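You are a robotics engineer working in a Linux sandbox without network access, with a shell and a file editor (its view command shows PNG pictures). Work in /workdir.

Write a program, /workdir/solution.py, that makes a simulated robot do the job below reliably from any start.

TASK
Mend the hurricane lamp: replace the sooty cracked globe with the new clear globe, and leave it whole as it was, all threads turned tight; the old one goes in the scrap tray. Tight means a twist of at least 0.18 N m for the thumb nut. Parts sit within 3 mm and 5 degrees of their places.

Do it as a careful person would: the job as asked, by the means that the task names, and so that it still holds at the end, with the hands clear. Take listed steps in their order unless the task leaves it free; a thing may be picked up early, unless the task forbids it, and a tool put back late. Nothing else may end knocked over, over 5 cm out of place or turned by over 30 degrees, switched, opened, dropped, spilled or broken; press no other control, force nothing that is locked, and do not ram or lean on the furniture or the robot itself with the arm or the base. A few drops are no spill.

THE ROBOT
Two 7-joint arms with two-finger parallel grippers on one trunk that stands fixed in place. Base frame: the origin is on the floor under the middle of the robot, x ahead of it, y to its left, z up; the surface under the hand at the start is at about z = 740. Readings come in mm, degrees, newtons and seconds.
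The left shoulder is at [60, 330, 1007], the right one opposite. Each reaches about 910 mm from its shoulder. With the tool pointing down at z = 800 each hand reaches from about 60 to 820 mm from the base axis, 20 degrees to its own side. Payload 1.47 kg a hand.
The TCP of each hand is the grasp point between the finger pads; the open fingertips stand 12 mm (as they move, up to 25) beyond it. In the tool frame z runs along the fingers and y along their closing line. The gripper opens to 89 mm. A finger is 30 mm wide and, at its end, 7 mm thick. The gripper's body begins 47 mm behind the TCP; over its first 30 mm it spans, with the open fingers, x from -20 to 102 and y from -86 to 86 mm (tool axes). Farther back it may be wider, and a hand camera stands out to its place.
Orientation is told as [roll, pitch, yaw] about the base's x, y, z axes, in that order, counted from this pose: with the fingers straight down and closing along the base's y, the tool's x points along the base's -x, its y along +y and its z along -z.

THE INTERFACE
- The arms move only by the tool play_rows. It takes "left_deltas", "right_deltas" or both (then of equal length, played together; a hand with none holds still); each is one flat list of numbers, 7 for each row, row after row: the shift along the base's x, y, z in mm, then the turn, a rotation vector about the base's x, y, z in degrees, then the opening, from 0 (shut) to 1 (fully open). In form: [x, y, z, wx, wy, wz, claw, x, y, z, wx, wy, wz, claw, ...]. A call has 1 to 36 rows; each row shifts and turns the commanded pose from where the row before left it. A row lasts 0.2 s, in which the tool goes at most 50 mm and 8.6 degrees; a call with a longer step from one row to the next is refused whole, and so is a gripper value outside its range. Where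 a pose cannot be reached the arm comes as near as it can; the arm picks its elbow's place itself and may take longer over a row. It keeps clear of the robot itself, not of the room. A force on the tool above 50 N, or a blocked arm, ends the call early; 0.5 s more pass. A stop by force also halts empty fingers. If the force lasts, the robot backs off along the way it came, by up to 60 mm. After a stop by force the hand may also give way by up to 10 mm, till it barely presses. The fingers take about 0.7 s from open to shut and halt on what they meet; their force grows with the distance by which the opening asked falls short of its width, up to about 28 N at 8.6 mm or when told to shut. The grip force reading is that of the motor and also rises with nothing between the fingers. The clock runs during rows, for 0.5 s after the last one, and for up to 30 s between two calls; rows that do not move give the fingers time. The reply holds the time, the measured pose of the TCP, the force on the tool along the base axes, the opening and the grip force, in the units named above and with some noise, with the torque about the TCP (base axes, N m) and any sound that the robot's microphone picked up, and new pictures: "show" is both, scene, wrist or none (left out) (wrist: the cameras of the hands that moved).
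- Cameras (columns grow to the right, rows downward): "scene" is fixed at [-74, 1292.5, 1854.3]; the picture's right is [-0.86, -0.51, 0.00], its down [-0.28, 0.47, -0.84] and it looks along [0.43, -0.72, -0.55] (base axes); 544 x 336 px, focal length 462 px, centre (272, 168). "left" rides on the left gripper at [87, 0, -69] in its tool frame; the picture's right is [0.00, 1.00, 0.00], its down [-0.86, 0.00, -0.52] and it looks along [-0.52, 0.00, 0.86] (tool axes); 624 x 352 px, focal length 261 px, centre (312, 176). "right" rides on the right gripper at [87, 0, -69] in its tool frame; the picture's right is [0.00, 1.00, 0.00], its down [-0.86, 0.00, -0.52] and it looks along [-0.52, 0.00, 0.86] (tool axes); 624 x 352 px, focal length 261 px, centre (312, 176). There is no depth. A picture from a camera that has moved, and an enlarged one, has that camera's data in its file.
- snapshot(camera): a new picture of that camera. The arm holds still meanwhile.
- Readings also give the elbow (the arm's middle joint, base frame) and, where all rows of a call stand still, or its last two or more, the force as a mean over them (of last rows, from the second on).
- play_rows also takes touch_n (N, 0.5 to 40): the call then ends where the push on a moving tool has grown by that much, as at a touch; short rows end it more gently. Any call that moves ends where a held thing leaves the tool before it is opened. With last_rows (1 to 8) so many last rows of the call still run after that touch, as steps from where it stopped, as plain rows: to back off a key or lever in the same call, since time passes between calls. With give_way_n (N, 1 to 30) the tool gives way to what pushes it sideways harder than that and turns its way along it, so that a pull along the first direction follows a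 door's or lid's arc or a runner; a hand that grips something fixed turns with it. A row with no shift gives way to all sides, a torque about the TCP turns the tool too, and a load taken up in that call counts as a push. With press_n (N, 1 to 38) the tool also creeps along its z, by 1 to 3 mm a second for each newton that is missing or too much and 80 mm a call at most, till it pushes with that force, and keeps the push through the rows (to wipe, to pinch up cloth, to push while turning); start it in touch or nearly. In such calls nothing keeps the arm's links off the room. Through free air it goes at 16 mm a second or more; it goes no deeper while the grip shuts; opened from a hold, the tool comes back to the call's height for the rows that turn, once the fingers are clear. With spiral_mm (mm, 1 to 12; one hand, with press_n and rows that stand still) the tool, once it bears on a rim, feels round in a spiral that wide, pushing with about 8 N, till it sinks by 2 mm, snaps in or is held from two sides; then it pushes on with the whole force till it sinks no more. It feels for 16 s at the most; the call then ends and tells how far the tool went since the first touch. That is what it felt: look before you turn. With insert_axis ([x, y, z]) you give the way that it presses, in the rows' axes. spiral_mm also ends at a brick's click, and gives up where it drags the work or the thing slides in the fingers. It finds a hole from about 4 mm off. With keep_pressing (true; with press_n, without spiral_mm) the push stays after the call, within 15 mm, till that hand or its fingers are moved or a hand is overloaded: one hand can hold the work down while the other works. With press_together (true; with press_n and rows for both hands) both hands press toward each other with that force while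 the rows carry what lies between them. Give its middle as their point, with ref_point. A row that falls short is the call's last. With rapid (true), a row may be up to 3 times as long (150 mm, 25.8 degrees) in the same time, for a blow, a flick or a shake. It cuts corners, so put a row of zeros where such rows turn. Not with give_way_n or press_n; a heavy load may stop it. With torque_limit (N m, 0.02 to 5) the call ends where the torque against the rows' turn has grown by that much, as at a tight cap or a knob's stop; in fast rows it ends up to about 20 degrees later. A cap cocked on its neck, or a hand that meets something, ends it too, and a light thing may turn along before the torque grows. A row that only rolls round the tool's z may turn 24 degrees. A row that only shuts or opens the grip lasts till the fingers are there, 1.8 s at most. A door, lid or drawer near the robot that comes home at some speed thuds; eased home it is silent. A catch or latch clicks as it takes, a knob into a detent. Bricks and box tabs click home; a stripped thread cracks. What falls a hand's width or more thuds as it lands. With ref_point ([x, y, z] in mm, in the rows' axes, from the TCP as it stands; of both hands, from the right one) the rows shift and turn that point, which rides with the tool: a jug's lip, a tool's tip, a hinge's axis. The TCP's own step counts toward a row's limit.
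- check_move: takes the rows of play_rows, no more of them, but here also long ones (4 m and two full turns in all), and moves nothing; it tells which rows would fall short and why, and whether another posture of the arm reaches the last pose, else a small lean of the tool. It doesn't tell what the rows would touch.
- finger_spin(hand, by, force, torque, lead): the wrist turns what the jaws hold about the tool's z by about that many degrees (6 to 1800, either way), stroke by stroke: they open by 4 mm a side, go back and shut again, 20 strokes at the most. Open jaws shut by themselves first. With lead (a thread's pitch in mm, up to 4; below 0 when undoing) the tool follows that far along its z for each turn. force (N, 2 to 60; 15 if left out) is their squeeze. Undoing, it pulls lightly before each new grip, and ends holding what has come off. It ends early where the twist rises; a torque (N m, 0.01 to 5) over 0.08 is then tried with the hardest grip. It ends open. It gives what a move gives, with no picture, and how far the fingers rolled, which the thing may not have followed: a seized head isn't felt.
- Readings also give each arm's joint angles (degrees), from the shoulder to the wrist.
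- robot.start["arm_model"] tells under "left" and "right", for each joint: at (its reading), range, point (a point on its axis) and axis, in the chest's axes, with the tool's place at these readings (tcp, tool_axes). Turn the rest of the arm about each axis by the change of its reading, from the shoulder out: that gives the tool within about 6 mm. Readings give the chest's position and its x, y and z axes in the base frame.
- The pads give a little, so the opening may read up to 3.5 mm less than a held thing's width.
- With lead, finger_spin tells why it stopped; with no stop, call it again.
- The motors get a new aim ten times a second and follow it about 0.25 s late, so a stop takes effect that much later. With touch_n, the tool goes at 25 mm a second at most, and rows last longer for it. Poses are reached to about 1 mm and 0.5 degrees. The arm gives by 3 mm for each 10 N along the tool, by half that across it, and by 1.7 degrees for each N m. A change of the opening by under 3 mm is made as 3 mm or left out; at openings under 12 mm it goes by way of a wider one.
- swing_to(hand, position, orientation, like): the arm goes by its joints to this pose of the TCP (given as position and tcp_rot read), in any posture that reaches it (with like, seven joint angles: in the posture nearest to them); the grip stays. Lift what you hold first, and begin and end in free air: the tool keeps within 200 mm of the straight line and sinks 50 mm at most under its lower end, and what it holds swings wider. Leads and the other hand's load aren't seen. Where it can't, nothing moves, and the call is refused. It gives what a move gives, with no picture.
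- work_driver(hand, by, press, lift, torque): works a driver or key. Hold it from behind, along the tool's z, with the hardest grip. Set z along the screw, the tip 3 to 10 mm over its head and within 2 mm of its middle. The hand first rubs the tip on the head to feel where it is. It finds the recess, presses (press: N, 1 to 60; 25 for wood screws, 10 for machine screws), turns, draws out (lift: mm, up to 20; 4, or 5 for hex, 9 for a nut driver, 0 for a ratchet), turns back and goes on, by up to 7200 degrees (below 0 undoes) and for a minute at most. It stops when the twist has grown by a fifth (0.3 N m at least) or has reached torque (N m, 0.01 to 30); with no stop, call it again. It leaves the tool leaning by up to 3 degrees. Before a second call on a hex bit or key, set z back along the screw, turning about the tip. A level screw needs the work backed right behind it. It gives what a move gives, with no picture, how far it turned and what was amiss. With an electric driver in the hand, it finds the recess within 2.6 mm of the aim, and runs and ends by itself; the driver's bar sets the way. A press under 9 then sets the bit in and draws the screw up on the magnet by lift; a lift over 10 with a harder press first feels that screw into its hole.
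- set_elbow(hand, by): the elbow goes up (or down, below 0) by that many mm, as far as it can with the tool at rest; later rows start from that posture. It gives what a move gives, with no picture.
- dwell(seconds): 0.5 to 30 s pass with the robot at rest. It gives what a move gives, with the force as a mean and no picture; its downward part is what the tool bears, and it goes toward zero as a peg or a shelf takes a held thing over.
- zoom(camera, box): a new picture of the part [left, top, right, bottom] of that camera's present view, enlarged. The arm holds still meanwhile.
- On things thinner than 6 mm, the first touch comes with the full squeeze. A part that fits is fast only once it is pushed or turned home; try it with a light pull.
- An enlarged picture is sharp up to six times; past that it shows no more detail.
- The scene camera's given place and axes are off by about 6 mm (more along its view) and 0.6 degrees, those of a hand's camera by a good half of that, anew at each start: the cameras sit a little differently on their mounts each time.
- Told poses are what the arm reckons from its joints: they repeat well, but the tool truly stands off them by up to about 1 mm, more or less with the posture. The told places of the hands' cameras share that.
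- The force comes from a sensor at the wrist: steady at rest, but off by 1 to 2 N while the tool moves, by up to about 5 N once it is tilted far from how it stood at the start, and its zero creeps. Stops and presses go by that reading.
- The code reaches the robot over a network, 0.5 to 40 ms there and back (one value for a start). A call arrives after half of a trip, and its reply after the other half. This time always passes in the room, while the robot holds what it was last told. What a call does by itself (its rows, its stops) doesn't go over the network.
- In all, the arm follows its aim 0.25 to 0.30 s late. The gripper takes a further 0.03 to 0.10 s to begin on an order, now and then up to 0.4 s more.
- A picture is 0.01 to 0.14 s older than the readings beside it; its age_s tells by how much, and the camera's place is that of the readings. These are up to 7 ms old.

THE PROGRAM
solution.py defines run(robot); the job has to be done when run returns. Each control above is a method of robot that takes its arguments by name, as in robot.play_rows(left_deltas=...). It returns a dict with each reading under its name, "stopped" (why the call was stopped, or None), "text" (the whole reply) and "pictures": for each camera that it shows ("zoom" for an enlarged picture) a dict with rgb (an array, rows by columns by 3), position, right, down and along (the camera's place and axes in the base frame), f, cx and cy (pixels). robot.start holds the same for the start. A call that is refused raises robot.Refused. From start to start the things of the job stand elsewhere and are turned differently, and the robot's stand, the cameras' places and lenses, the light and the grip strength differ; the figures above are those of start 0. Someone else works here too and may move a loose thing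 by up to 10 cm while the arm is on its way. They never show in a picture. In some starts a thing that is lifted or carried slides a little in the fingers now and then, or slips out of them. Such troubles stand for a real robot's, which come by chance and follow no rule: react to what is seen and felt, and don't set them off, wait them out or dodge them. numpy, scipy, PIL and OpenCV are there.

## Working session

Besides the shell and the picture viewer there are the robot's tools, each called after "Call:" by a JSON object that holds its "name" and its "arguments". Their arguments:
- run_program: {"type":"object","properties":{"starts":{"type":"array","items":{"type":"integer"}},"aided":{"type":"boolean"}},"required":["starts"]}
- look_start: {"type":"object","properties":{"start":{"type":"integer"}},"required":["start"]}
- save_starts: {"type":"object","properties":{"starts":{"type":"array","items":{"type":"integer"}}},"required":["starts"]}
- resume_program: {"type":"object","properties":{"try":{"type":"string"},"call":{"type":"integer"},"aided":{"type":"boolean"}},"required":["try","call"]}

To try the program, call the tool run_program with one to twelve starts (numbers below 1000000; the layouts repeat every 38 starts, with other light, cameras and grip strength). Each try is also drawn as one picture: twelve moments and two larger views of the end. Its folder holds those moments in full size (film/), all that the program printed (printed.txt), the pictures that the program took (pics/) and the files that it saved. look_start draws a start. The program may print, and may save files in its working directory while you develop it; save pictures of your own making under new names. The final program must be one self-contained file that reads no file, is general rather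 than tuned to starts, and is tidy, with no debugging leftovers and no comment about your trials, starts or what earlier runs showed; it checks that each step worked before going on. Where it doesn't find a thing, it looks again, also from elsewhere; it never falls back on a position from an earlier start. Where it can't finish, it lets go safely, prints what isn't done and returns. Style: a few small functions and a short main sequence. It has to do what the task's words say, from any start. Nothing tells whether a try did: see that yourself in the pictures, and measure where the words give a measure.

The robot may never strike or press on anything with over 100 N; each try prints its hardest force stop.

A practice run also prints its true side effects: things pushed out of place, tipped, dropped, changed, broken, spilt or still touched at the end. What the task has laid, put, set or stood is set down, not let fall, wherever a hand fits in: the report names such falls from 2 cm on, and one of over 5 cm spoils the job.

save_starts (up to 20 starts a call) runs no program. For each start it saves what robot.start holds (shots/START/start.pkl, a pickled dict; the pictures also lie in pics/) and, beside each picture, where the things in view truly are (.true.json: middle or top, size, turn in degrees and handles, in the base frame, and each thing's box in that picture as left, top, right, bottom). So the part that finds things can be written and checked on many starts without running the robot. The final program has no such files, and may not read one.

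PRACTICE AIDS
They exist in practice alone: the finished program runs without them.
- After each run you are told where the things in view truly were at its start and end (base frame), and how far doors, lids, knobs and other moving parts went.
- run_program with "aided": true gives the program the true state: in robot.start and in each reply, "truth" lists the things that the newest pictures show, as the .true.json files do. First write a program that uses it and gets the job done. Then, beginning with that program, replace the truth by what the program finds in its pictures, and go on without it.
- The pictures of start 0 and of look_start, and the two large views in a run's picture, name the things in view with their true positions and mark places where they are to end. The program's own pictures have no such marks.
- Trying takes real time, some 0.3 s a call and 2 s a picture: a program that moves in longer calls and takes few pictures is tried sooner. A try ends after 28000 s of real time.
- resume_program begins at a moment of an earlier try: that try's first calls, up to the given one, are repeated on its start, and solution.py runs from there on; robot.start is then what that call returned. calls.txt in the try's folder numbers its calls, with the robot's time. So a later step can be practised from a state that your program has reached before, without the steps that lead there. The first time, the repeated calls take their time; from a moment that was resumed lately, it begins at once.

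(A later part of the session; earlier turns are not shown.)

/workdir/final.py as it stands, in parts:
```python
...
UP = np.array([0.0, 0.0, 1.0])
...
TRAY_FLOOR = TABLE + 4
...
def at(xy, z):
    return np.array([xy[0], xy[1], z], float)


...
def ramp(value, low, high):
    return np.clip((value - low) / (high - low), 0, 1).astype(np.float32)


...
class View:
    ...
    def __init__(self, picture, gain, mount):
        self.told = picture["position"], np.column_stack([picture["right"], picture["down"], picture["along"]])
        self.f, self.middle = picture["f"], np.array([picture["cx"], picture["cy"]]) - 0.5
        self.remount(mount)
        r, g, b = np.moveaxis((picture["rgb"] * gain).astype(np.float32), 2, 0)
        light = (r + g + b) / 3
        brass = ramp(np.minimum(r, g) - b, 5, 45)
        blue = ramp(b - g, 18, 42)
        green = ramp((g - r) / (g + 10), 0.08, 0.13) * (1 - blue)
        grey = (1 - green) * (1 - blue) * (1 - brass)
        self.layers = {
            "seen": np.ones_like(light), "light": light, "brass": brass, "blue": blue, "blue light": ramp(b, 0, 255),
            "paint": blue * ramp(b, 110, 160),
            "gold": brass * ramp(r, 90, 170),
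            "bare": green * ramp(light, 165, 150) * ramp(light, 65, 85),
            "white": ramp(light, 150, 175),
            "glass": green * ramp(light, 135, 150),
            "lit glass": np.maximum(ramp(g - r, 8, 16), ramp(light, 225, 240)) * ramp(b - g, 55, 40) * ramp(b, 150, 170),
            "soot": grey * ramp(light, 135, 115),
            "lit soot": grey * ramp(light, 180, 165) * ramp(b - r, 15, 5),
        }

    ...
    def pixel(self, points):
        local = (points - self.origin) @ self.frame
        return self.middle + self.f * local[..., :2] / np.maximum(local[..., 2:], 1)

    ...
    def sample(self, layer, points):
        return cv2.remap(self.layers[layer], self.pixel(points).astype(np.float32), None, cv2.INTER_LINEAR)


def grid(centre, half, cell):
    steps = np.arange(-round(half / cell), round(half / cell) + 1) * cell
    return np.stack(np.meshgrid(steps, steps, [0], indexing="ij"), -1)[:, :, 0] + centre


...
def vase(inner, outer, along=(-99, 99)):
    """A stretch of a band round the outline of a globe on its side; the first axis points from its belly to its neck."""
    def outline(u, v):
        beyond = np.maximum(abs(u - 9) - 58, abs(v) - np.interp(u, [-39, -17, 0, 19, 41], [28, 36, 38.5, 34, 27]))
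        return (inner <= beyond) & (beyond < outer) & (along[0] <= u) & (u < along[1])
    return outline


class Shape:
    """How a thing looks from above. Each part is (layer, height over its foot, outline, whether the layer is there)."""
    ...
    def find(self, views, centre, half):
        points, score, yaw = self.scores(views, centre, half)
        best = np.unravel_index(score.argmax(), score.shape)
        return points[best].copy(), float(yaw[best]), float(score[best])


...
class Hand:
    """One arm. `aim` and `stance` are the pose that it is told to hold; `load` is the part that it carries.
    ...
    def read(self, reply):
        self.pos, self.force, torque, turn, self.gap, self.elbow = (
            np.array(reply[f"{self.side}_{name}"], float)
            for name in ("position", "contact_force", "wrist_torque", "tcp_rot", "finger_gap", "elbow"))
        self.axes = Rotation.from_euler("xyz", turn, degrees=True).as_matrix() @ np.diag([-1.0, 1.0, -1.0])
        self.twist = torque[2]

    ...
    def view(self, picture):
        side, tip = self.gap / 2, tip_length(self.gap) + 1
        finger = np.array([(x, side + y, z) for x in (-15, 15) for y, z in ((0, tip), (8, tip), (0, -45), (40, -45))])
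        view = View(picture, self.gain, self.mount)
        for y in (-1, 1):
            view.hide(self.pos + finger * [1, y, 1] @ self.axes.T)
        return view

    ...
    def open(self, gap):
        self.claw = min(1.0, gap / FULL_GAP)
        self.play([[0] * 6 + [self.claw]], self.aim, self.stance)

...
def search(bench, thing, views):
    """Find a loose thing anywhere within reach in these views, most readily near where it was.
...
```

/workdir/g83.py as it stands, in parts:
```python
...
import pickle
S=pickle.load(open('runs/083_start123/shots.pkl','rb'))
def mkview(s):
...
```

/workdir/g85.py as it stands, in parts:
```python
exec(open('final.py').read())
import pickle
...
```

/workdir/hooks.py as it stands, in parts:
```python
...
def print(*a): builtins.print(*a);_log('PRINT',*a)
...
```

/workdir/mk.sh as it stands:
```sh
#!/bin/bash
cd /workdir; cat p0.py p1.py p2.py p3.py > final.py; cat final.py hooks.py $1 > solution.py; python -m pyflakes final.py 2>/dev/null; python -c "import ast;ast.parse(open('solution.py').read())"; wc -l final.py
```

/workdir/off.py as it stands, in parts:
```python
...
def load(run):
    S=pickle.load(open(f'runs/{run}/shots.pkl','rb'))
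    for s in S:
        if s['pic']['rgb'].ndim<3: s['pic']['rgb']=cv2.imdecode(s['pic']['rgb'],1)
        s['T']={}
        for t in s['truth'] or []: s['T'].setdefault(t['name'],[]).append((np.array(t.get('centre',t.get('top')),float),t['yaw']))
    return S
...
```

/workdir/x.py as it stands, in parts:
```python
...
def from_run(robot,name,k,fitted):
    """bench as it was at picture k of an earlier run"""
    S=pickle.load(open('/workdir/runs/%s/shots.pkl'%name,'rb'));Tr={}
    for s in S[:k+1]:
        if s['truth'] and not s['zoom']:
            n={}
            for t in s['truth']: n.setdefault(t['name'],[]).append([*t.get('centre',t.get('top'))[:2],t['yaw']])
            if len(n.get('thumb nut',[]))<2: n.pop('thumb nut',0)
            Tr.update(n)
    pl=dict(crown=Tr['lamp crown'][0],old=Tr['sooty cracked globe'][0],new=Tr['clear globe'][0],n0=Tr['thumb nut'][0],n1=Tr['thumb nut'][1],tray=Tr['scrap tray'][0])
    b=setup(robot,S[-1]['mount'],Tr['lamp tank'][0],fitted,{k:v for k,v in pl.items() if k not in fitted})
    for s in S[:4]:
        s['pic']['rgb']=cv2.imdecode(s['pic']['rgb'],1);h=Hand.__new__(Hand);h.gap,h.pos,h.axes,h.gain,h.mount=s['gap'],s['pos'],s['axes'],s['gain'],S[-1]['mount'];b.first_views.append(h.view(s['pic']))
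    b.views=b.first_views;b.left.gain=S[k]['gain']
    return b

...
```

```bash
cd /workdir && cat > g86.py <<'E'
exec(open('final.py').read())
import pickle
def mkview(s):
    p=dict(s['pic']);p['rgb']=cv2.imdecode(p['rgb'],1);h=Hand.__new__(Hand);h.gap,h.pos,h.axes,h.gain,h.mount=s['gap'],s['pos'],s['axes'],s['gain'],s['mount'];v=h.view(p)
    r,g,b=np.moveaxis((p['rgb']*s['gain']).astype(np.float32),2,0);v.rgb=np.dstack([r,g,b]);v.raw=p['rgb']
    v.layers['tint']=ramp(g-r,8,16)*ramp(b-g,55,40)*ramp(b,150,170)
    return v
def sh(layer): return Shape(84, 2, [(layer, 35, vase(-14, -1, (-99, -22)), True), (layer, 35, vase(-14, -1, (40, 99)), True),(layer, 35, vase(2, 9), False)], np.arange(0, 360, 6))
rows=[]
for run,ks in (('086_start123',(4,9,14,24)),('083_start123',(71,76))):
  S=pickle.load(open('runs/%s/shots.pkl'%run,'rb'))
  for k in ks:
    v=mkview(S[k]);t=[t for t in S[k]['truth'] if t['name']=='clear globe'][0];c=at(t['centre'],TRAY_FLOOR)
    print(run,k,c,t['yaw'],[sh(l).find([v],c,60) for l in('lit glass','tint')])
    P=grid(c+35*UP,100,1);px=v.pixel(P).astype(np.float32)
    rows.append(np.vstack([cv2.remap(v.raw,px,None,cv2.INTER_LINEAR)]+[np.dstack([v.sample(l,P)*255]*3).astype(np.uint8) for l in('lit glass','tint')]))
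cv2.imwrite('v86.png',np.hstack(rows)[...,::-1])
E
python g86.py
```

```text
086_start123 4 [754. 179. 744.] -168.0 [(array([760., 197., 744.]), 276.0, 0.5053445100784302), (array([752., 185., 744.]), 288.0, 0.7323508858680725)]
086_start123 9 [754. 179. 744.] -168.0 [(array([752., 185., 744.]), 288.0, 0.6432812809944153), (array([752., 185., 744.]), 288.0, 0.7412801384925842)]
086_start123 14 [757. 173. 744.] -168.0 [(array([759., 183., 744.]), 282.0, 0.4887497127056122), (array([755., 179., 744.]), 288.0, 0.7268038988113403)]
086_start123 24 [757. 173. 744.] -168.0 [(array([755., 179., 744.]), 288.0, 0.6167340874671936), (array([755., 179., 744.]), 288.0, 0.7720274329185486)]
083_start123 71 [724. 218. 744.] 103.0 [(array([716., 214., 744.]), 6.0, 0.6800233125686646), (array([716., 214., 744.]), 6.0, 0.6800233125686646)]
083_start123 76 [724. 218. 744.] 103.0 [(array([716., 214., 744.]), 6.0, 0.686474621295929), (array([716., 214., 744.]), 6.0, 0.686474621295929)]
```

View /workdir/v86.png

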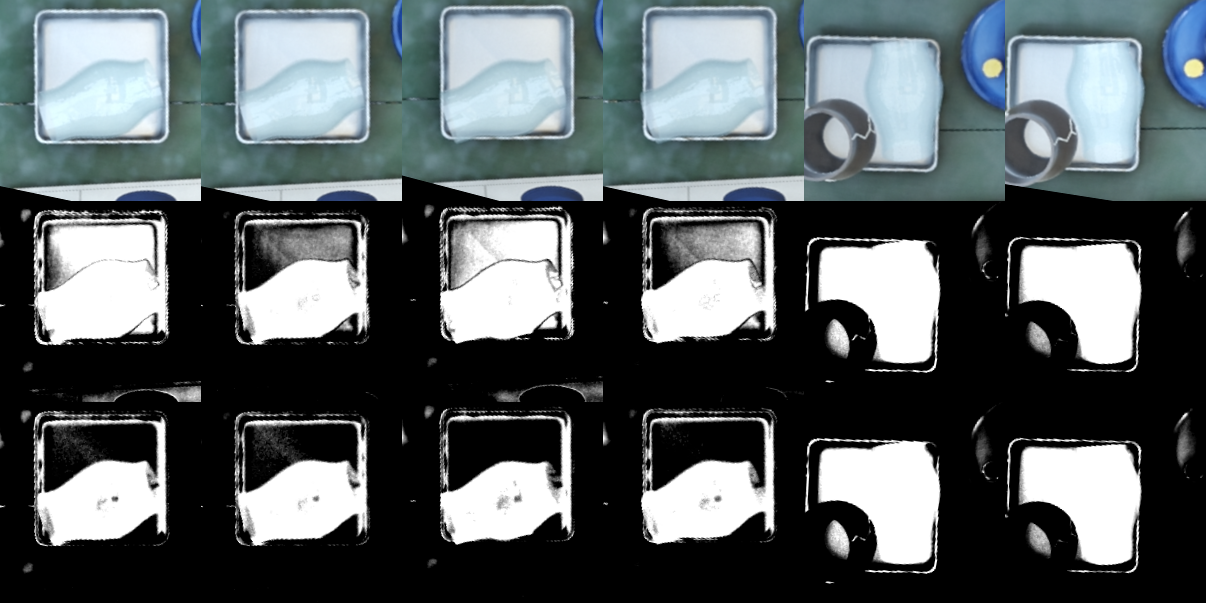

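```bash
cd /workdir && for i in 0 1 2 3; do cp p$i.py p${i}_v10.py; done; ./mk.sh; cp final.py solution.py; md5sum solution.py; awk 'length>130' solution.py | wc -l
```

```text
1487 final.py
e6b1b0459a28d059fee88144fe7a96b9  solution.py
1
```

Call:
{"name": "run_program", "arguments": {"starts": [2024,2025,2026,2027,2028,2029,2030,2031,2032,2033,2034,2035]}}

```text
start 2024: the program ran to its end; ended at 995 s after 615 calls; force stops 0; side effects: none; picture: runs/087_start2024/film.png
truly, at the start (base frame, mm): lamp tank middle [671.0, 214.0, 831.0], turned -107.0 degrees; clear globe middle [569.0, 37.0, 795.0], turned 75.0 degrees; lamp crown middle [671.0, 214.0, 934.0], turned -107.0 degrees; thumb nut middle [691.0, 279.0, 918.0], turned -107.0 degrees; thumb nut middle [652.0, 148.0, 918.0], turned -107.0 degrees; sooty cracked globe middle [671.0, 214.0, 851.0], turned -107.0 degrees; scrap tray top [785.0, 3.0, 744.0], turned -81.0 degrees
truly, at the end (base frame, mm): lamp tank middle [673.0, 215.0, 831.0], turned -109.0 degrees; clear globe middle [673.0, 216.0, 851.0], turned 130.0 degrees; lamp crown middle [673.0, 215.0, 934.0], turned -109.0 degrees; thumb nut middle [696.0, 279.0, 918.0], turned 48.0 degrees; thumb nut middle [651.0, 151.0, 918.0], turned 27.0 degrees; sooty cracked globe middle [786.0, 2.0, 799.0], turned 179.0 degrees
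start nut: a thumb nut has slid in the fingers
The lamp is mended.

start 2025: the program ran to its end; ended at 1095 s after 687 calls; force stops 0; side effects: none; picture: runs/087_start2025/film.png
truly, at the start (base frame, mm): lamp tank middle [644.0, 119.0, 831.0], turned -114.0 degrees; clear globe middle [637.0, -75.0, 795.0], turned 126.0 degrees; lamp crown middle [644.0, 119.0, 934.0], turned -114.0 degrees; thumb nut middle [672.0, 181.0, 918.0], turned -114.0 degrees; thumb nut middle [616.0, 57.0, 918.0], turned -114.0 degrees; sooty cracked globe middle [644.0, 119.0, 851.0], turned -114.0 degrees; scrap tray top [788.0, -123.0, 744.0], turned -87.0 degrees
truly, at the end (base frame, mm): lamp tank middle [645.0, 118.0, 831.0], turned -115.0 degrees; clear globe middle [645.0, 117.0, 851.0], turned 86.0 degrees; lamp crown middle [645.0, 118.0, 934.0], turned -115.0 degrees; thumb nut middle [675.0, 180.0, 918.0], turned 33.0 degrees; thumb nut middle [616.0, 57.0, 918.0], turned 7.0 degrees; sooty cracked globe middle [791.0, -124.0, 799.0], turned -132.0 degrees
start nut: the thumb nut does not go down over the stud
The lamp is mended.

start 2026: the program ran to its end; ended at 888 s after 558 calls; force stops 0; side effects: none; picture: runs/087_start2026/film.png
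truly, at the start (base frame, mm): lamp tank middle [583.0, 227.0, 831.0], turned -63.0 degrees; clear globe middle [445.0, 11.0, 795.0], turned 164.0 degrees; lamp crown middle [583.0, 227.0, 934.0], turned -63.0 degrees; thumb nut middle [552.0, 287.0, 918.0], turned -63.0 degrees; thumb nut middle [613.0, 166.0, 918.0], turned -63.0 degrees; sooty cracked globe middle [583.0, 227.0, 851.0], turned -63.0 degrees; scrap tray top [658.0, -18.0, 744.0], turned 66.0 degrees
truly, at the end (base frame, mm): lamp tank middle [585.0, 225.0, 831.0], turned -67.0 degrees; clear globe middle [584.0, 224.0, 851.0], turned 176.0 degrees; lamp crown middle [585.0, 225.0, 934.0], turned -67.0 degrees; thumb nut middle [559.0, 288.0, 918.0], turned 81.0 degrees; thumb nut middle [612.0, 162.0, 918.0], turned 78.0 degrees; sooty cracked globe middle [660.0, -18.0, 799.0], turned -75.0 degrees; scrap tray top [658.0, -18.0, 744.0], turned 66.0 degrees; perch ring middle [615.0, 570.0, 746.0], turned -90.0 degrees
The lamp is mended.

start 2027: the program ran to its end; ended at 912 s after 573 calls; force stops 0; side effects: none; picture: runs/087_start2027/film.png
truly, at the start (base frame, mm): lamp tank middle [573.0, 140.0, 831.0], turned -88.0 degrees; clear globe middle [514.0, -69.0, 795.0], turned -61.0 degrees; lamp crown middle [573.0, 140.0, 934.0], turned -88.0 degrees; thumb nut middle [571.0, 208.0, 918.0], turned -88.0 degrees; thumb nut middle [575.0, 72.0, 918.0], turned -88.0 degrees; sooty cracked globe middle [573.0, 140.0, 851.0], turned -88.0 degrees; scrap tray top [678.0, -47.0, 744.0], turned -99.0 degrees
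truly, at the end (base frame, mm): lamp tank middle [574.0, 132.0, 831.0], turned -87.0 degrees; clear globe middle [574.0, 131.0, 851.0], turned -61.0 degrees; lamp crown middle [573.0, 132.0, 934.0], turned -87.0 degrees; thumb nut middle [570.0, 200.0, 918.0], turned 34.0 degrees; thumb nut middle [577.0, 65.0, 918.0], turned 69.0 degrees; sooty cracked globe middle [680.0, -49.0, 799.0], turned -67.0 degrees; perch ring middle [615.0, 520.0, 746.0], turned -90.0 degrees
The lamp is mended.

start 2028: the program ran to its end; ended at 1123 s after 674 calls; force stops 0; side effects: none; picture: runs/087_start2028/film.png
truly, at the start (base frame, mm): lamp tank middle [554.0, 176.0, 831.0], turned -6.0 degrees; clear globe middle [551.0, 26.0, 795.0], turned -34.0 degrees; lamp crown middle [554.0, 176.0, 934.0], turned -6.0 degrees; thumb nut middle [486.0, 183.0, 918.0], turned -6.0 degrees; thumb nut middle [621.0, 169.0, 918.0], turned -6.0 degrees; sooty cracked globe middle [554.0, 176.0, 851.0], turned -6.0 degrees; scrap tray top [716.0, -25.0, 744.0], turned -66.0 degrees
truly, at the end (base frame, mm): lamp tank middle [550.0, 172.0, 831.0], turned -10.0 degrees; clear globe middle [550.0, 172.0, 851.0], turned -30.0 degrees; lamp crown middle [550.0, 172.0, 934.0], turned -10.0 degrees; thumb nut middle [483.0, 184.0, 918.0], turned 70.0 degrees; thumb nut middle [617.0, 160.0, 918.0], turned 113.0 degrees; sooty cracked globe middle [717.0, -28.0, 799.0], turned -11.0 degrees; perch ring middle [615.0, 570.0, 746.0], turned -90.0 degrees
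fit crown: the crown is not where it was
start nut: an outline is not clear in the picture
start nut: the thumb nut slipped out of the fingers
The lamp is mended.

start 2029: the program ran to its end; ended at 925 s after 594 calls; force stops 0; side effects: none; picture: runs/087_start2029/film.png
truly, at the start (base frame, mm): lamp tank middle [599.0, 216.0, 831.0], turned -29.0 degrees; clear globe middle [579.0, -23.0, 795.0], turned -86.0 degrees; lamp crown middle [599.0, 216.0, 934.0], turned -29.0 degrees; thumb nut middle [540.0, 249.0, 918.0], turned -29.0 degrees; thumb nut middle [658.0, 183.0, 918.0], turned -29.0 degrees; sooty cracked globe middle [599.0, 216.0, 851.0], turned -29.0 degrees; scrap tray top [742.0, 4.0, 744.0], turned 15.0 degrees
truly, at the end (base frame, mm): lamp tank middle [595.0, 220.0, 831.0], turned -31.0 degrees; clear globe middle [595.0, 220.0, 851.0], turned -67.0 degrees; lamp crown middle [595.0, 220.0, 934.0], turned -31.0 degrees; thumb nut middle [537.0, 255.0, 918.0], turned 124.0 degrees; thumb nut middle [653.0, 185.0, 918.0], turned 136.0 degrees; sooty cracked globe middle [744.0, 3.0, 799.0], turned -41.0 degrees; scrap tray top [742.0, 4.0, 744.0], turned 15.0 degrees
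The lamp is mended.

start 2030: the program ran to its end; ended at 1208 s after 640 calls; force stops 0; side effects: none; picture: runs/087_start2030/film.png
truly, at the start (base frame, mm): lamp tank middle [553.0, 185.0, 831.0], turned -63.0 degrees; clear globe middle [763.0, 126.0, 795.0], turned -142.0 degrees; lamp crown middle [553.0, 185.0, 934.0], turned -63.0 degrees; thumb nut middle [522.0, 246.0, 918.0], turned -63.0 degrees; thumb nut middle [584.0, 125.0, 918.0], turned -63.0 degrees; sooty cracked globe middle [553.0, 185.0, 851.0], turned -63.0 degrees; scrap tray top [727.0, -50.0, 744.0], turned -67.0 degrees
truly, at the end (base frame, mm): lamp tank middle [552.0, 186.0, 831.0], turned -62.0 degrees; clear globe middle [551.0, 185.0, 851.0], turned -152.0 degrees; lamp crown middle [552.0, 186.0, 934.0], turned -61.0 degrees; thumb nut middle [584.0, 126.0, 923.0], turned -14.0 degrees; sooty cracked globe middle [726.0, -52.0, 799.0], turned -65.0 degrees
start nut: the thumb nut slipped out of the fingers
start nut: the thumb nut is not in sight
start nut: the thumb nut is out of reach
start nut: the thumb nut is not in sight
start nut: the thumb nut is not in sight
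start nut: the thumb nut is not where it was
start nut: the thumb nut is not in sight
start nut: the thumb nut is not in sight
start nut: the thumb nut is out of reach
start nut: the thumb nut is not in sight
start nut: the thumb nut is not in sight
start nut: the thumb nut is not in sight
start nut: the thumb nut is not in sight
start nut: the thumb nut is not in sight
start nut: the thumb nut is not in sight
start nut: the thumb nut is not in sight
start nut: the thumb nut is not in sight
Not done: start nut, tighten nut, tighten nut, finish

start 2031: the program ran to its end; ended at 894 s after 558 calls; force stops 0; side effects: none; picture: runs/087_start2031/film.png
truly, at the start (base frame, mm): lamp tank middle [703.0, 209.0, 831.0], turned -132.0 degrees; clear globe middle [492.0, 81.0, 795.0], turned -61.0 degrees; lamp crown middle [703.0, 209.0, 934.0], turned -132.0 degrees; thumb nut middle [749.0, 259.0, 918.0], turned -132.0 degrees; thumb nut middle [658.0, 158.0, 918.0], turned -132.0 degrees; sooty cracked globe middle [703.0, 209.0, 851.0], turned -132.0 degrees; scrap tray top [415.0, -109.0, 744.0], turned 80.0 degrees; scrap tray middle [415.0, -109.0, 752.0], turned 80.0 degrees
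truly, at the end (base frame, mm): lamp tank middle [709.0, 209.0, 831.0], turned -134.0 degrees; clear globe middle [709.0, 210.0, 851.0], turned -25.0 degrees; lamp crown middle [709.0, 209.0, 934.0], turned -134.0 degrees; thumb nut middle [757.0, 258.0, 918.0], turned 20.0 degrees; thumb nut middle [662.0, 160.0, 918.0], turned -13.0 degrees; sooty cracked globe middle [417.0, -108.0, 799.0], turned 170.0 degrees; scrap tray top [415.0, -109.0, 744.0], turned 80.0 degrees; perch ring middle [615.0, 520.0, 746.0], turned -90.0 degrees
The lamp is mended.

start 2032: the program ran to its end; ended at 918 s after 575 calls; force stops 0; side effects: none; picture: runs/087_start2032/film.png
truly, at the start (base frame, mm): lamp tank middle [572.0, 145.0, 831.0], turned -88.0 degrees; clear globe middle [534.0, -19.0, 795.0], turned 135.0 degrees; lamp crown middle [572.0, 145.0, 934.0], turned -88.0 degrees; thumb nut middle [571.0, 213.0, 918.0], turned -88.0 degrees; thumb nut middle [574.0, 77.0, 918.0], turned -88.0 degrees; sooty cracked globe middle [572.0, 145.0, 851.0], turned -88.0 degrees; scrap tray top [767.0, -90.0, 744.0], turned 169.0 degrees
truly, at the end (base frame, mm): lamp tank middle [568.0, 141.0, 831.0], turned -86.0 degrees; clear globe middle [569.0, 140.0, 851.0], turned 140.0 degrees; lamp crown middle [568.0, 141.0, 934.0], turned -86.0 degrees; thumb nut middle [563.0, 209.0, 918.0], turned 37.0 degrees; thumb nut middle [573.0, 74.0, 918.0], turned 65.0 degrees; sooty cracked globe middle [765.0, -86.0, 799.0], turned -128.0 degrees
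The lamp is mended.

start 2033: the program ran to its end; ended at 1057 s after 644 calls; force stops 0; side effects: none; picture: runs/087_start2033/film.png
truly, at the start (base frame, mm): lamp tank middle [602.0, 21.0, 831.0], turned -125.0 degrees; clear globe middle [491.0, -184.0, 795.0], turned 86.0 degrees; lamp crown middle [602.0, 21.0, 934.0], turned -125.0 degrees; thumb nut middle [641.0, 77.0, 918.0], turned -125.0 degrees; thumb nut middle [563.0, -35.0, 918.0], turned -125.0 degrees; sooty cracked globe middle [602.0, 21.0, 851.0], turned -125.0 degrees; scrap tray top [676.0, -224.0, 744.0], turned -93.0 degrees
truly, at the end (base frame, mm): lamp tank middle [607.0, 13.0, 831.0], turned -134.0 degrees; clear globe middle [607.0, 11.0, 851.0], turned 135.0 degrees; lamp crown middle [607.0, 13.0, 934.0], turned -134.0 degrees; thumb nut middle [654.0, 62.0, 918.0], turned 17.0 degrees; thumb nut middle [560.0, -36.0, 918.0], turned 6.0 degrees; sooty cracked globe middle [674.0, -227.0, 799.0], turned -147.0 degrees
start nut: the thumb nut slipped out of the fingers
The lamp is mended.

start 2034: the program ran to its end; ended at 904 s after 575 calls; force stops 0; side effects: none; picture: runs/087_start2034/film.png
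truly, at the start (base frame, mm): lamp tank middle [627.0, 142.0, 831.0], turned -49.0 degrees; clear globe middle [505.0, -29.0, 795.0], turned -117.0 degrees; lamp crown middle [627.0, 142.0, 934.0], turned -49.0 degrees; thumb nut middle [582.0, 193.0, 918.0], turned -49.0 degrees; thumb nut middle [672.0, 91.0, 918.0], turned -49.0 degrees; sooty cracked globe middle [627.0, 142.0, 851.0], turned -49.0 degrees; scrap tray top [692.0, -123.0, 744.0], turned -87.0 degrees
truly, at the end (base frame, mm): lamp tank middle [624.0, 144.0, 831.0], turned -39.0 degrees; clear globe middle [625.0, 144.0, 851.0], turned -97.0 degrees; lamp crown middle [624.0, 145.0, 934.0], turned -39.0 degrees; thumb nut middle [571.0, 187.0, 918.0], turned 85.0 degrees; thumb nut middle [677.0, 102.0, 918.0], turned 72.0 degrees; sooty cracked globe middle [693.0, -123.0, 799.0], turned -54.0 degrees; scrap tray top [692.0, -123.0, 744.0], turned -87.0 degrees; perch ring middle [615.0, 520.0, 746.0], turned -90.0 degrees
The lamp is mended.

start 2035: the program ran to its end; ended at 866 s after 568 calls; force stops 0; side effects: none; picture: runs/087_start2035/film.png
truly, at the start (base frame, mm): lamp tank middle [576.0, 185.0, 831.0], turned -88.0 degrees; clear globe middle [450.0, 2.0, 795.0], turned -80.0 degrees; lamp crown middle [576.0, 185.0, 934.0], turned -88.0 degrees; thumb nut middle [574.0, 252.0, 918.0], turned -88.0 degrees; thumb nut middle [578.0, 117.0, 918.0], turned -88.0 degrees; sooty cracked globe middle [576.0, 185.0, 851.0], turned -88.0 degrees; scrap tray top [670.0, 8.0, 744.0], turned -80.0 degrees
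truly, at the end (base frame, mm): lamp tank middle [573.0, 187.0, 831.0], turned -84.0 degrees; clear globe middle [572.0, 187.0, 851.0], turned -87.0 degrees; lamp crown middle [573.0, 187.0, 934.0], turned -84.0 degrees; thumb nut middle [566.0, 255.0, 918.0], turned 68.0 degrees; thumb nut middle [580.0, 120.0, 918.0], turned 70.0 degrees; sooty cracked globe middle [668.0, 6.0, 799.0], turned -72.0 degrees; perch ring middle [565.0, 520.0, 746.0], turned -90.0 degrees
The lamp is mended.
```

View /workdir/runs/087_start2030/film.png

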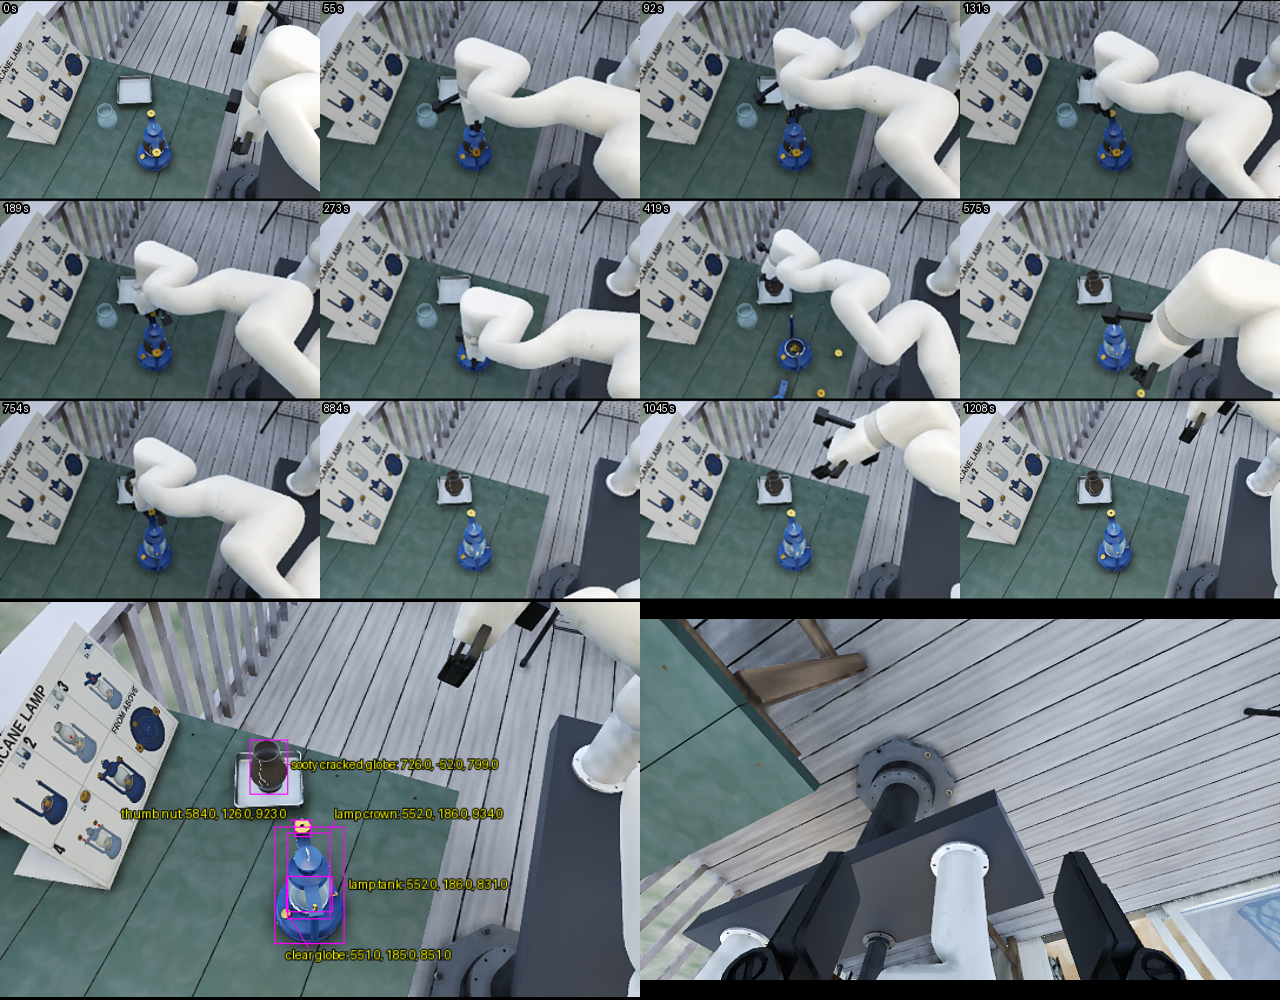

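```bash
cd /workdir && ls runs/087_start2030/pics/*.png | xargs -n1 basename | tr '\n' ' '; echo; ls runs/087_start2030/film
```

```text
000_left.png 000_right.png 000_scene.png 006_left.png 008_left.png 011_left.png 013_left.png 018_left.png 020_left.png 022_left.png 025_left.png 027_left.png 030_left.png 032_left.png 036_left.png 037_zoom.png 054_left.png 055_zoom.png 073_left.png 074_zoom.png 101_left.png 102_zoom.png 179_left.png 180_zoom.png 246_left.png 247_zoom.png 268_left.png 279_left.png 288_left.png 291_left.png 292_zoom.png 296_left.png 297_zoom.png 307_left.png 314_left.png 315_zoom.png 320_left.png 328_left.png 329_zoom.png 330_left.png 331_zoom.png 344_left.png 345_zoom.png 350_left.png 351_zoom.png 369_left.png 371_left.png 373_left.png 376_left.png 388_left.png 390_left.png 392_left.png 394_left.png 406_left.png 408_left.png 410_left.png 412_left.png 424_left.png 426_left.png 428_left.png 430_left.png 442_left.png 444_left.png 446_left.png 448_left.png 455_left.png 456_zoom.png 459_left.png 460_zoom.png 469_left.png 470_zoom.png 498_left.png 509_left.png 511_left.png 513_left.png 515_left.png 527_left.png 529_left.png 531_left.png 533_left.png 545_left.png 547_left.png 549_left.png 551_left.png 563_left.png 565_left.png 568_left.png 570_left.png 581_left.png 583_left.png 585_left.png 587_left.png 599_left.png 601_left.png 603_left.png 605_left.png 616_left.png 618_left.png 621_left.png 623_left.png 634_left.png 636_left.png 638_left.png 640_left.png 652_left.png 654_left.png 656_left.png 658_left.png 669_left.png 671_left.png 673_left.png 675_left.png 687_left.png 689_left.png 691_left.png 693_left.png 
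00_0s.png
01_55s.png
02_92s.png
03_131s.png
04_189s.png
05_273s.png
06_419s.png
07_575s.png
08_754s.png
09_884s.png
10_1045s.png
11_1208s.png
```

```bash
cd /workdir && python - <<'E'
import cv2,numpy as np
d='runs/087_start2030/pics/'
n=['350_left','369_left','371_left','373_left','376_left','388_left','390_left','442_left','444_left','446_left']
im=[cv2.putText(cv2.imread(d+k+'.png'),k,(5,20),0,0.6,(0,0,255),2) for k in n]
cv2.imwrite('v2030.png',np.vstack([np.hstack(im[i:i+2]) for i in range(0,10,2)]))
E
sed -n 345,372p runs/087_start2030/calls.txt
```

```text
345 579.9 s play_rows
346 579.9 s snapshot
347 582.7 s play_rows
348 582.7 s snapshot
349 584.1 s play_rows
350 584.2 s snapshot
351 605.6 s play_rows
352 606.4 s play_rows
353 607.4 s play_rows
354 608.2 s play_rows
355 609.4 s play_rows
356 613.4 s play_rows
357 614.3 s swing_to
358 615.8 s swing_to
359 616.6 s play_rows
360 617.6 s play_rows
361 617.6 s snapshot
362 619.2 s play_rows
363 619.2 s snapshot
364 622.0 s play_rows
365 622.1 s snapshot
366 623.5 s play_rows
367 623.5 s snapshot
368 641.8 s play_rows
369 642.6 s play_rows
370 643.6 s play_rows
371 644.4 s play_rows
372 645.6 s play_rows
```

View /workdir/v2030.png

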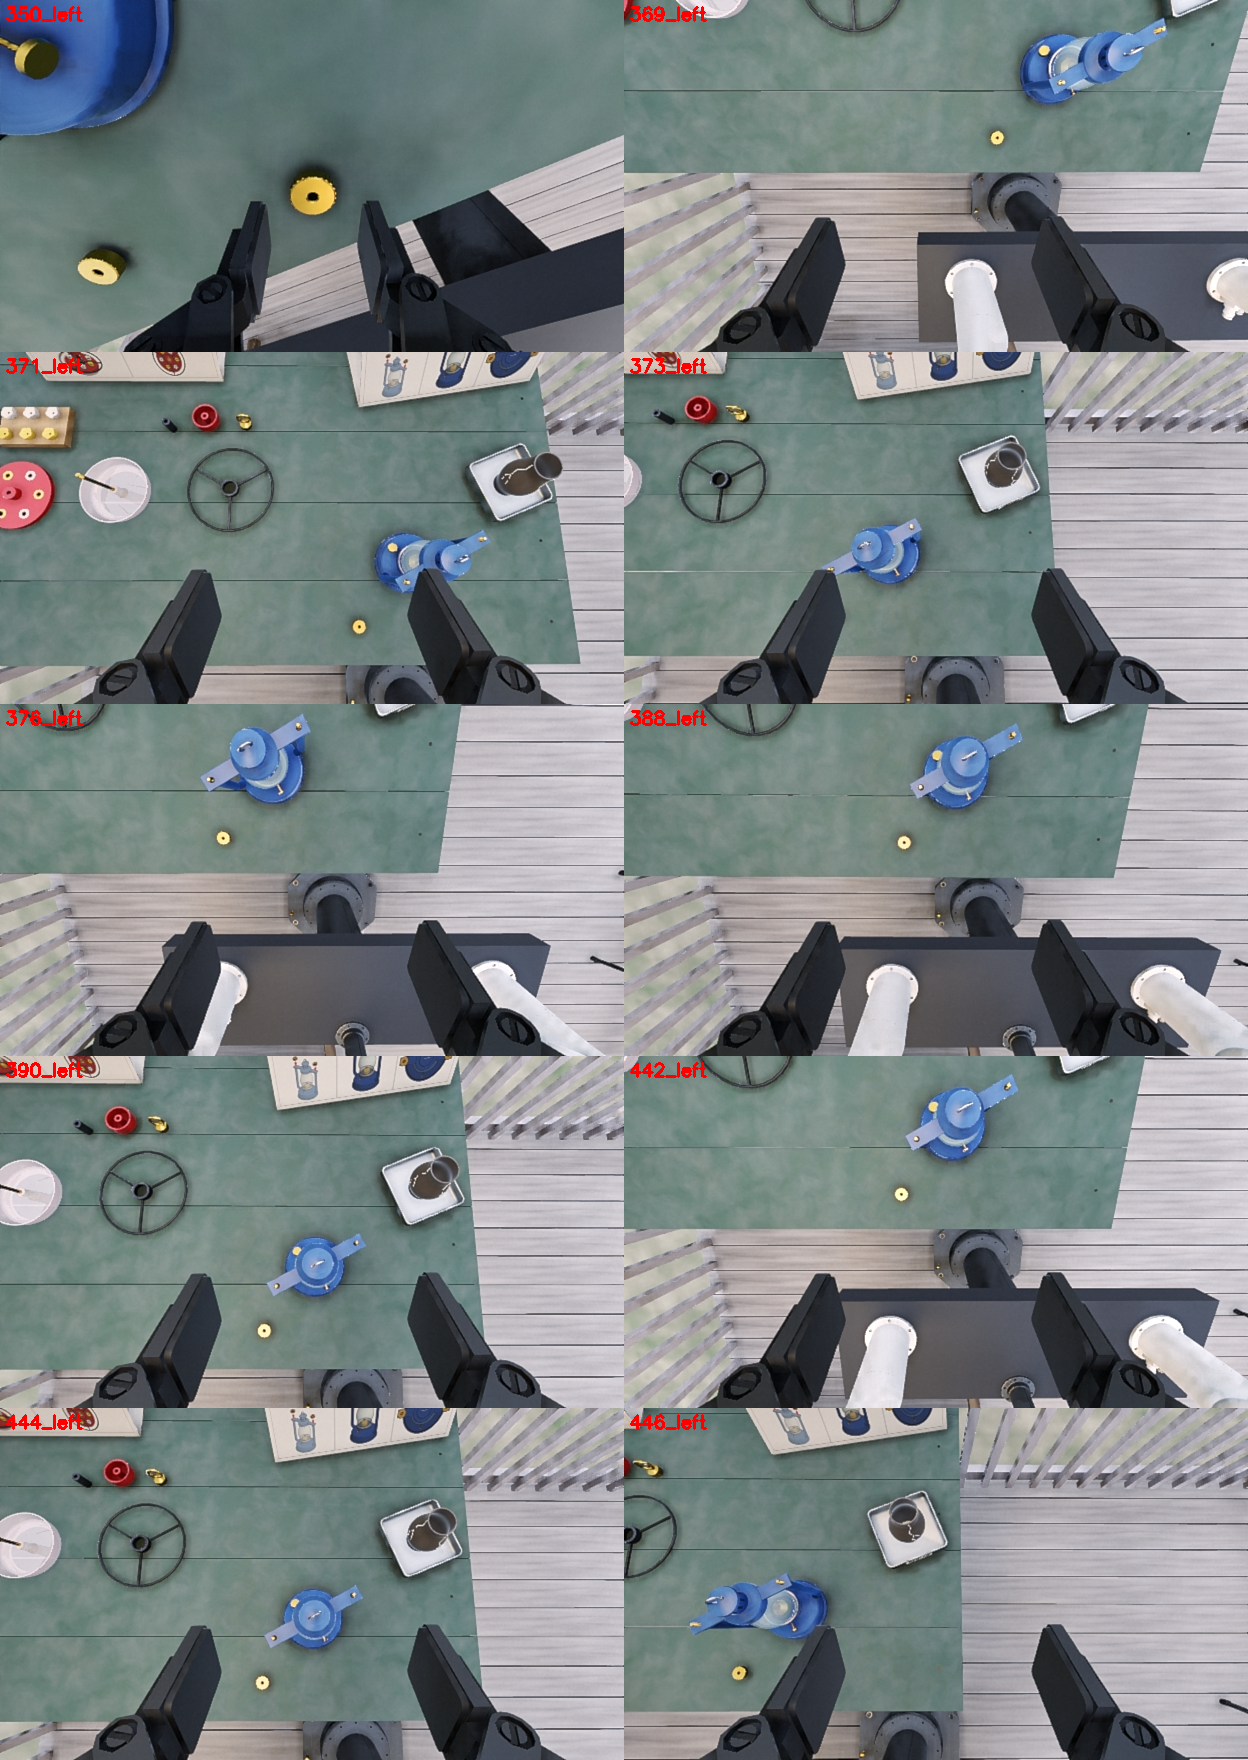

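```bash
cd /workdir && python - <<'E'
import glob,re
import numpy as np
for f in sorted(glob.glob('runs/*/log.txt')):
    L=open(f).read().split('\n')
    for i,l in enumerate(L):
        if '! play call' in l and 'slipped' in l:
            what=re.search(r'the (.*?) slipped',l).group(1)
            pos=re.search(r'pos (\[.*?\])',l).group(1);to=re.search(r'to (\[.*?\])',l).group(1)
            key={'thumb nut':'nut','old globe':'sooty','new globe':'clear','crown':'crown'}[what]
            aft=next((re.findall(key+r'(\[[^\]]*\]T?\d*)',m) for m in L[i:] if 'PIC' in m and key+'[' in m),None)
            bef=next((re.findall(key+r'(\[[^\]]*\]T?\d*)',m) for m in L[:i][::-1] if 'PIC' in m and key+'[' in m),None)
            step=next(m.split('>')[1].strip() for m in L[:i][::-1] if re.match(r'\s*[\d.]+  > ',m))
            print(f.split('/')[1],step[:14],what,'at',pos,'to',to,'before',bef,'after',aft)
E
```

```text
026_start42 remove_nut thu thumb nut at [562.7, 48.8, 959.3] to [562.62, 48.8, 959.3] before ['[441,189,747,-56]', '[563,50,919,10]'] after ['[441,189,747,-56]', '[563,48,924,64]']
026_start45 remove_nut thu thumb nut at [409.3, 299.5, 852.1] to [409.9, 299.96, 779.5] before ['[402,190,919,17]', '[393,54,919,27]'] after ['[519,263,747,-67]T180', '[393,55,919,27]']
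026_start45 stand_clear thumb nut at [465.9, 224.2, 958.8] to [499.98, 239.91, 959.0] before ['[393,192,953,105]T180', '[260,20,747,-99]'] after ['[643,359,752,-141]T90', '[260,20,747,-99]']
034_start112 remove_nut thu thumb nut at [658.3, 275.3, 959.7] to [658.45, 275.42, 959.8] before ['[659,275,919,-15]', '[562,180,919,-22]'] after ['[659,274,924,43]', '[563,178,919,-22]']
034_start41 scrap_old_glob old globe at [511.4, 152.6, 981.8] to [604.18, 82.03, 982.5] before ['[511,155,851,-127]'] after ['[511,155,851,-119]']
036_start76 remove_nut thu thumb nut at [452.7, 219.0, 978.3] to [452.02, 219.0, 978.5] before ['[452,220,919,62]', '[339,110,747,-60]'] after ['[452,220,924,130]', '[339,110,747,-60]']
036_start81 remove_nut thu thumb nut at [667.6, 160.5, 998.9] to [667.3, 160.4, 998.5] before ['[557,238,919,85]', '[669,162,919,86]'] after ['[548,221,919,93]', '[742,121,747,-118]T180']
040_start121 scrap_old_glob old globe at [502.0, 124.9, 982.5] to [519.63, 124.27, 982.5] before ['[401,124,851,-90]'] after ['[536,-67,777,-139]T101']
049_start131 remove_nut thu thumb nut at [663.1, 156.8, 978.1] to [579.94, 310.09, 978.5] before ['[539,209,747,-75]', '[662,156,919,-11]'] after ['[539,209,747,-75]', '[347,341,752,151]T90']
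049_start131 scrap_old_glob old globe at [704.7, 209.5, 982.3] to [704.79, 209.44, 982.0] before ['[705,209,851,-129]'] after ['[704,210,851,-133]']
060_start151 start_nut thum thumb nut at [521.4, 228.6, 790.0] to [521.48, 228.87, 972.0] before ['[522,229,747,-78]', '[698,227,923,-121]'] after ['[523,232,747,-80]', '[698,227,923,-121]']
060_start153 remove_crown crown at [539.7, 110.0, 990.4] to [539.72, 109.67, 989.8] before ['[598,251,934,-33]'] after ['[545,142,776,-46]']
060_start154 fit_new_globe new globe at [540.8, -195.4, 982.7] to [541.34, -194.8, 1002.4] before ['[544,-197,795,33]'] after ['[421,-229,777,146]T102']
060_start154 fit_new_globe new globe at [290.8, 70.2, 981.1] to [473.79, 154.49, 981.7] before ['[292,70,795,67]'] after ['[5183,-2893,-60029,-130]T122']
060_start160 fit_new_globe new globe at [728.6, 91.3, 931.0] to [728.9, 90.5, 982.6] before ['[728,89,795,-143]'] after ['[729,88,795,-146]']
061_start167 fit_new_globe new globe at [576.0, -23.8, 936.5] to [576.5, -23.5, 958.0] before ['[579,-23,795,-86]'] after ['[579,-23,795,-80]']
062_start181 remove_nut thu thumb nut at [565.0, 96.0, 960.9] to [565.35, 96.03, 960.9] before ['[440,230,747,-86]', '[566,95,919,8]'] after ['[440,230,747,-86]', '[565,95,924,64]']
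063_start183 remove_nut thu thumb nut at [548.9, 118.7, 978.3] to [459.99, 130.05, 978.5] before ['[606,111,919,18]', '[589,-24,919,23]'] after ['[643,196,747,105]', '[591,-23,919,24]']
071_start1031 start_nut thum thumb nut at [459.9, 148.6, 905.1] to [460.6, 148.21, 1002.0] before ['[460,290,747,41]', '[461,149,747,-1]'] after ['[460,290,747,41]', '[439,106,747,-48]T180']
071_start1031 start_nut thum thumb nut at [531.1, 435.5, 1003.0] to [675.26, 167.55, 1002.0] before ['[460,290,747,41]', '[457,573,747,57]'] after ['[460,290,747,41]', '[458,407,752,106]T90']
071_start1031 start_nut thum thumb nut at [458.3, 406.1, 871.4] to [458.5, 406.0, 882.45] before ['[460,290,747,41]', '[458,407,752,106]T90'] after ['[460,290,747,41]', '[473,431,747,-48]']
071_start1031 start_nut thum thumb nut at [473.9, 430.3, 784.1] to [473.58, 430.63, 1022.0] before ['[460,290,747,41]', '[473,431,747,-48]'] after ['[460,290,747,41]', '[471,430,747,-56]']
072_start1044 scrap_old_glob old globe at [566.8, 144.8, 962.0] to [567.5, 144.7, 981.64] before ['[570,147,851,-80]'] after ['[570,145,851,-73]']
079_start123 fit_new_globe new globe at [646.0, 96.5, 918.0] to [682.72, 228.97, 918.0] before ['[622,12,795,107]'] after ['[585,109,777,-54]T102']
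079_start123 fit_new_globe new globe at [395.2, 97.3, 927.9] to [395.2, 96.92, 928.0] before ['[395,98,795,-56]'] after ['[367,-16,777,-7]T102']
```

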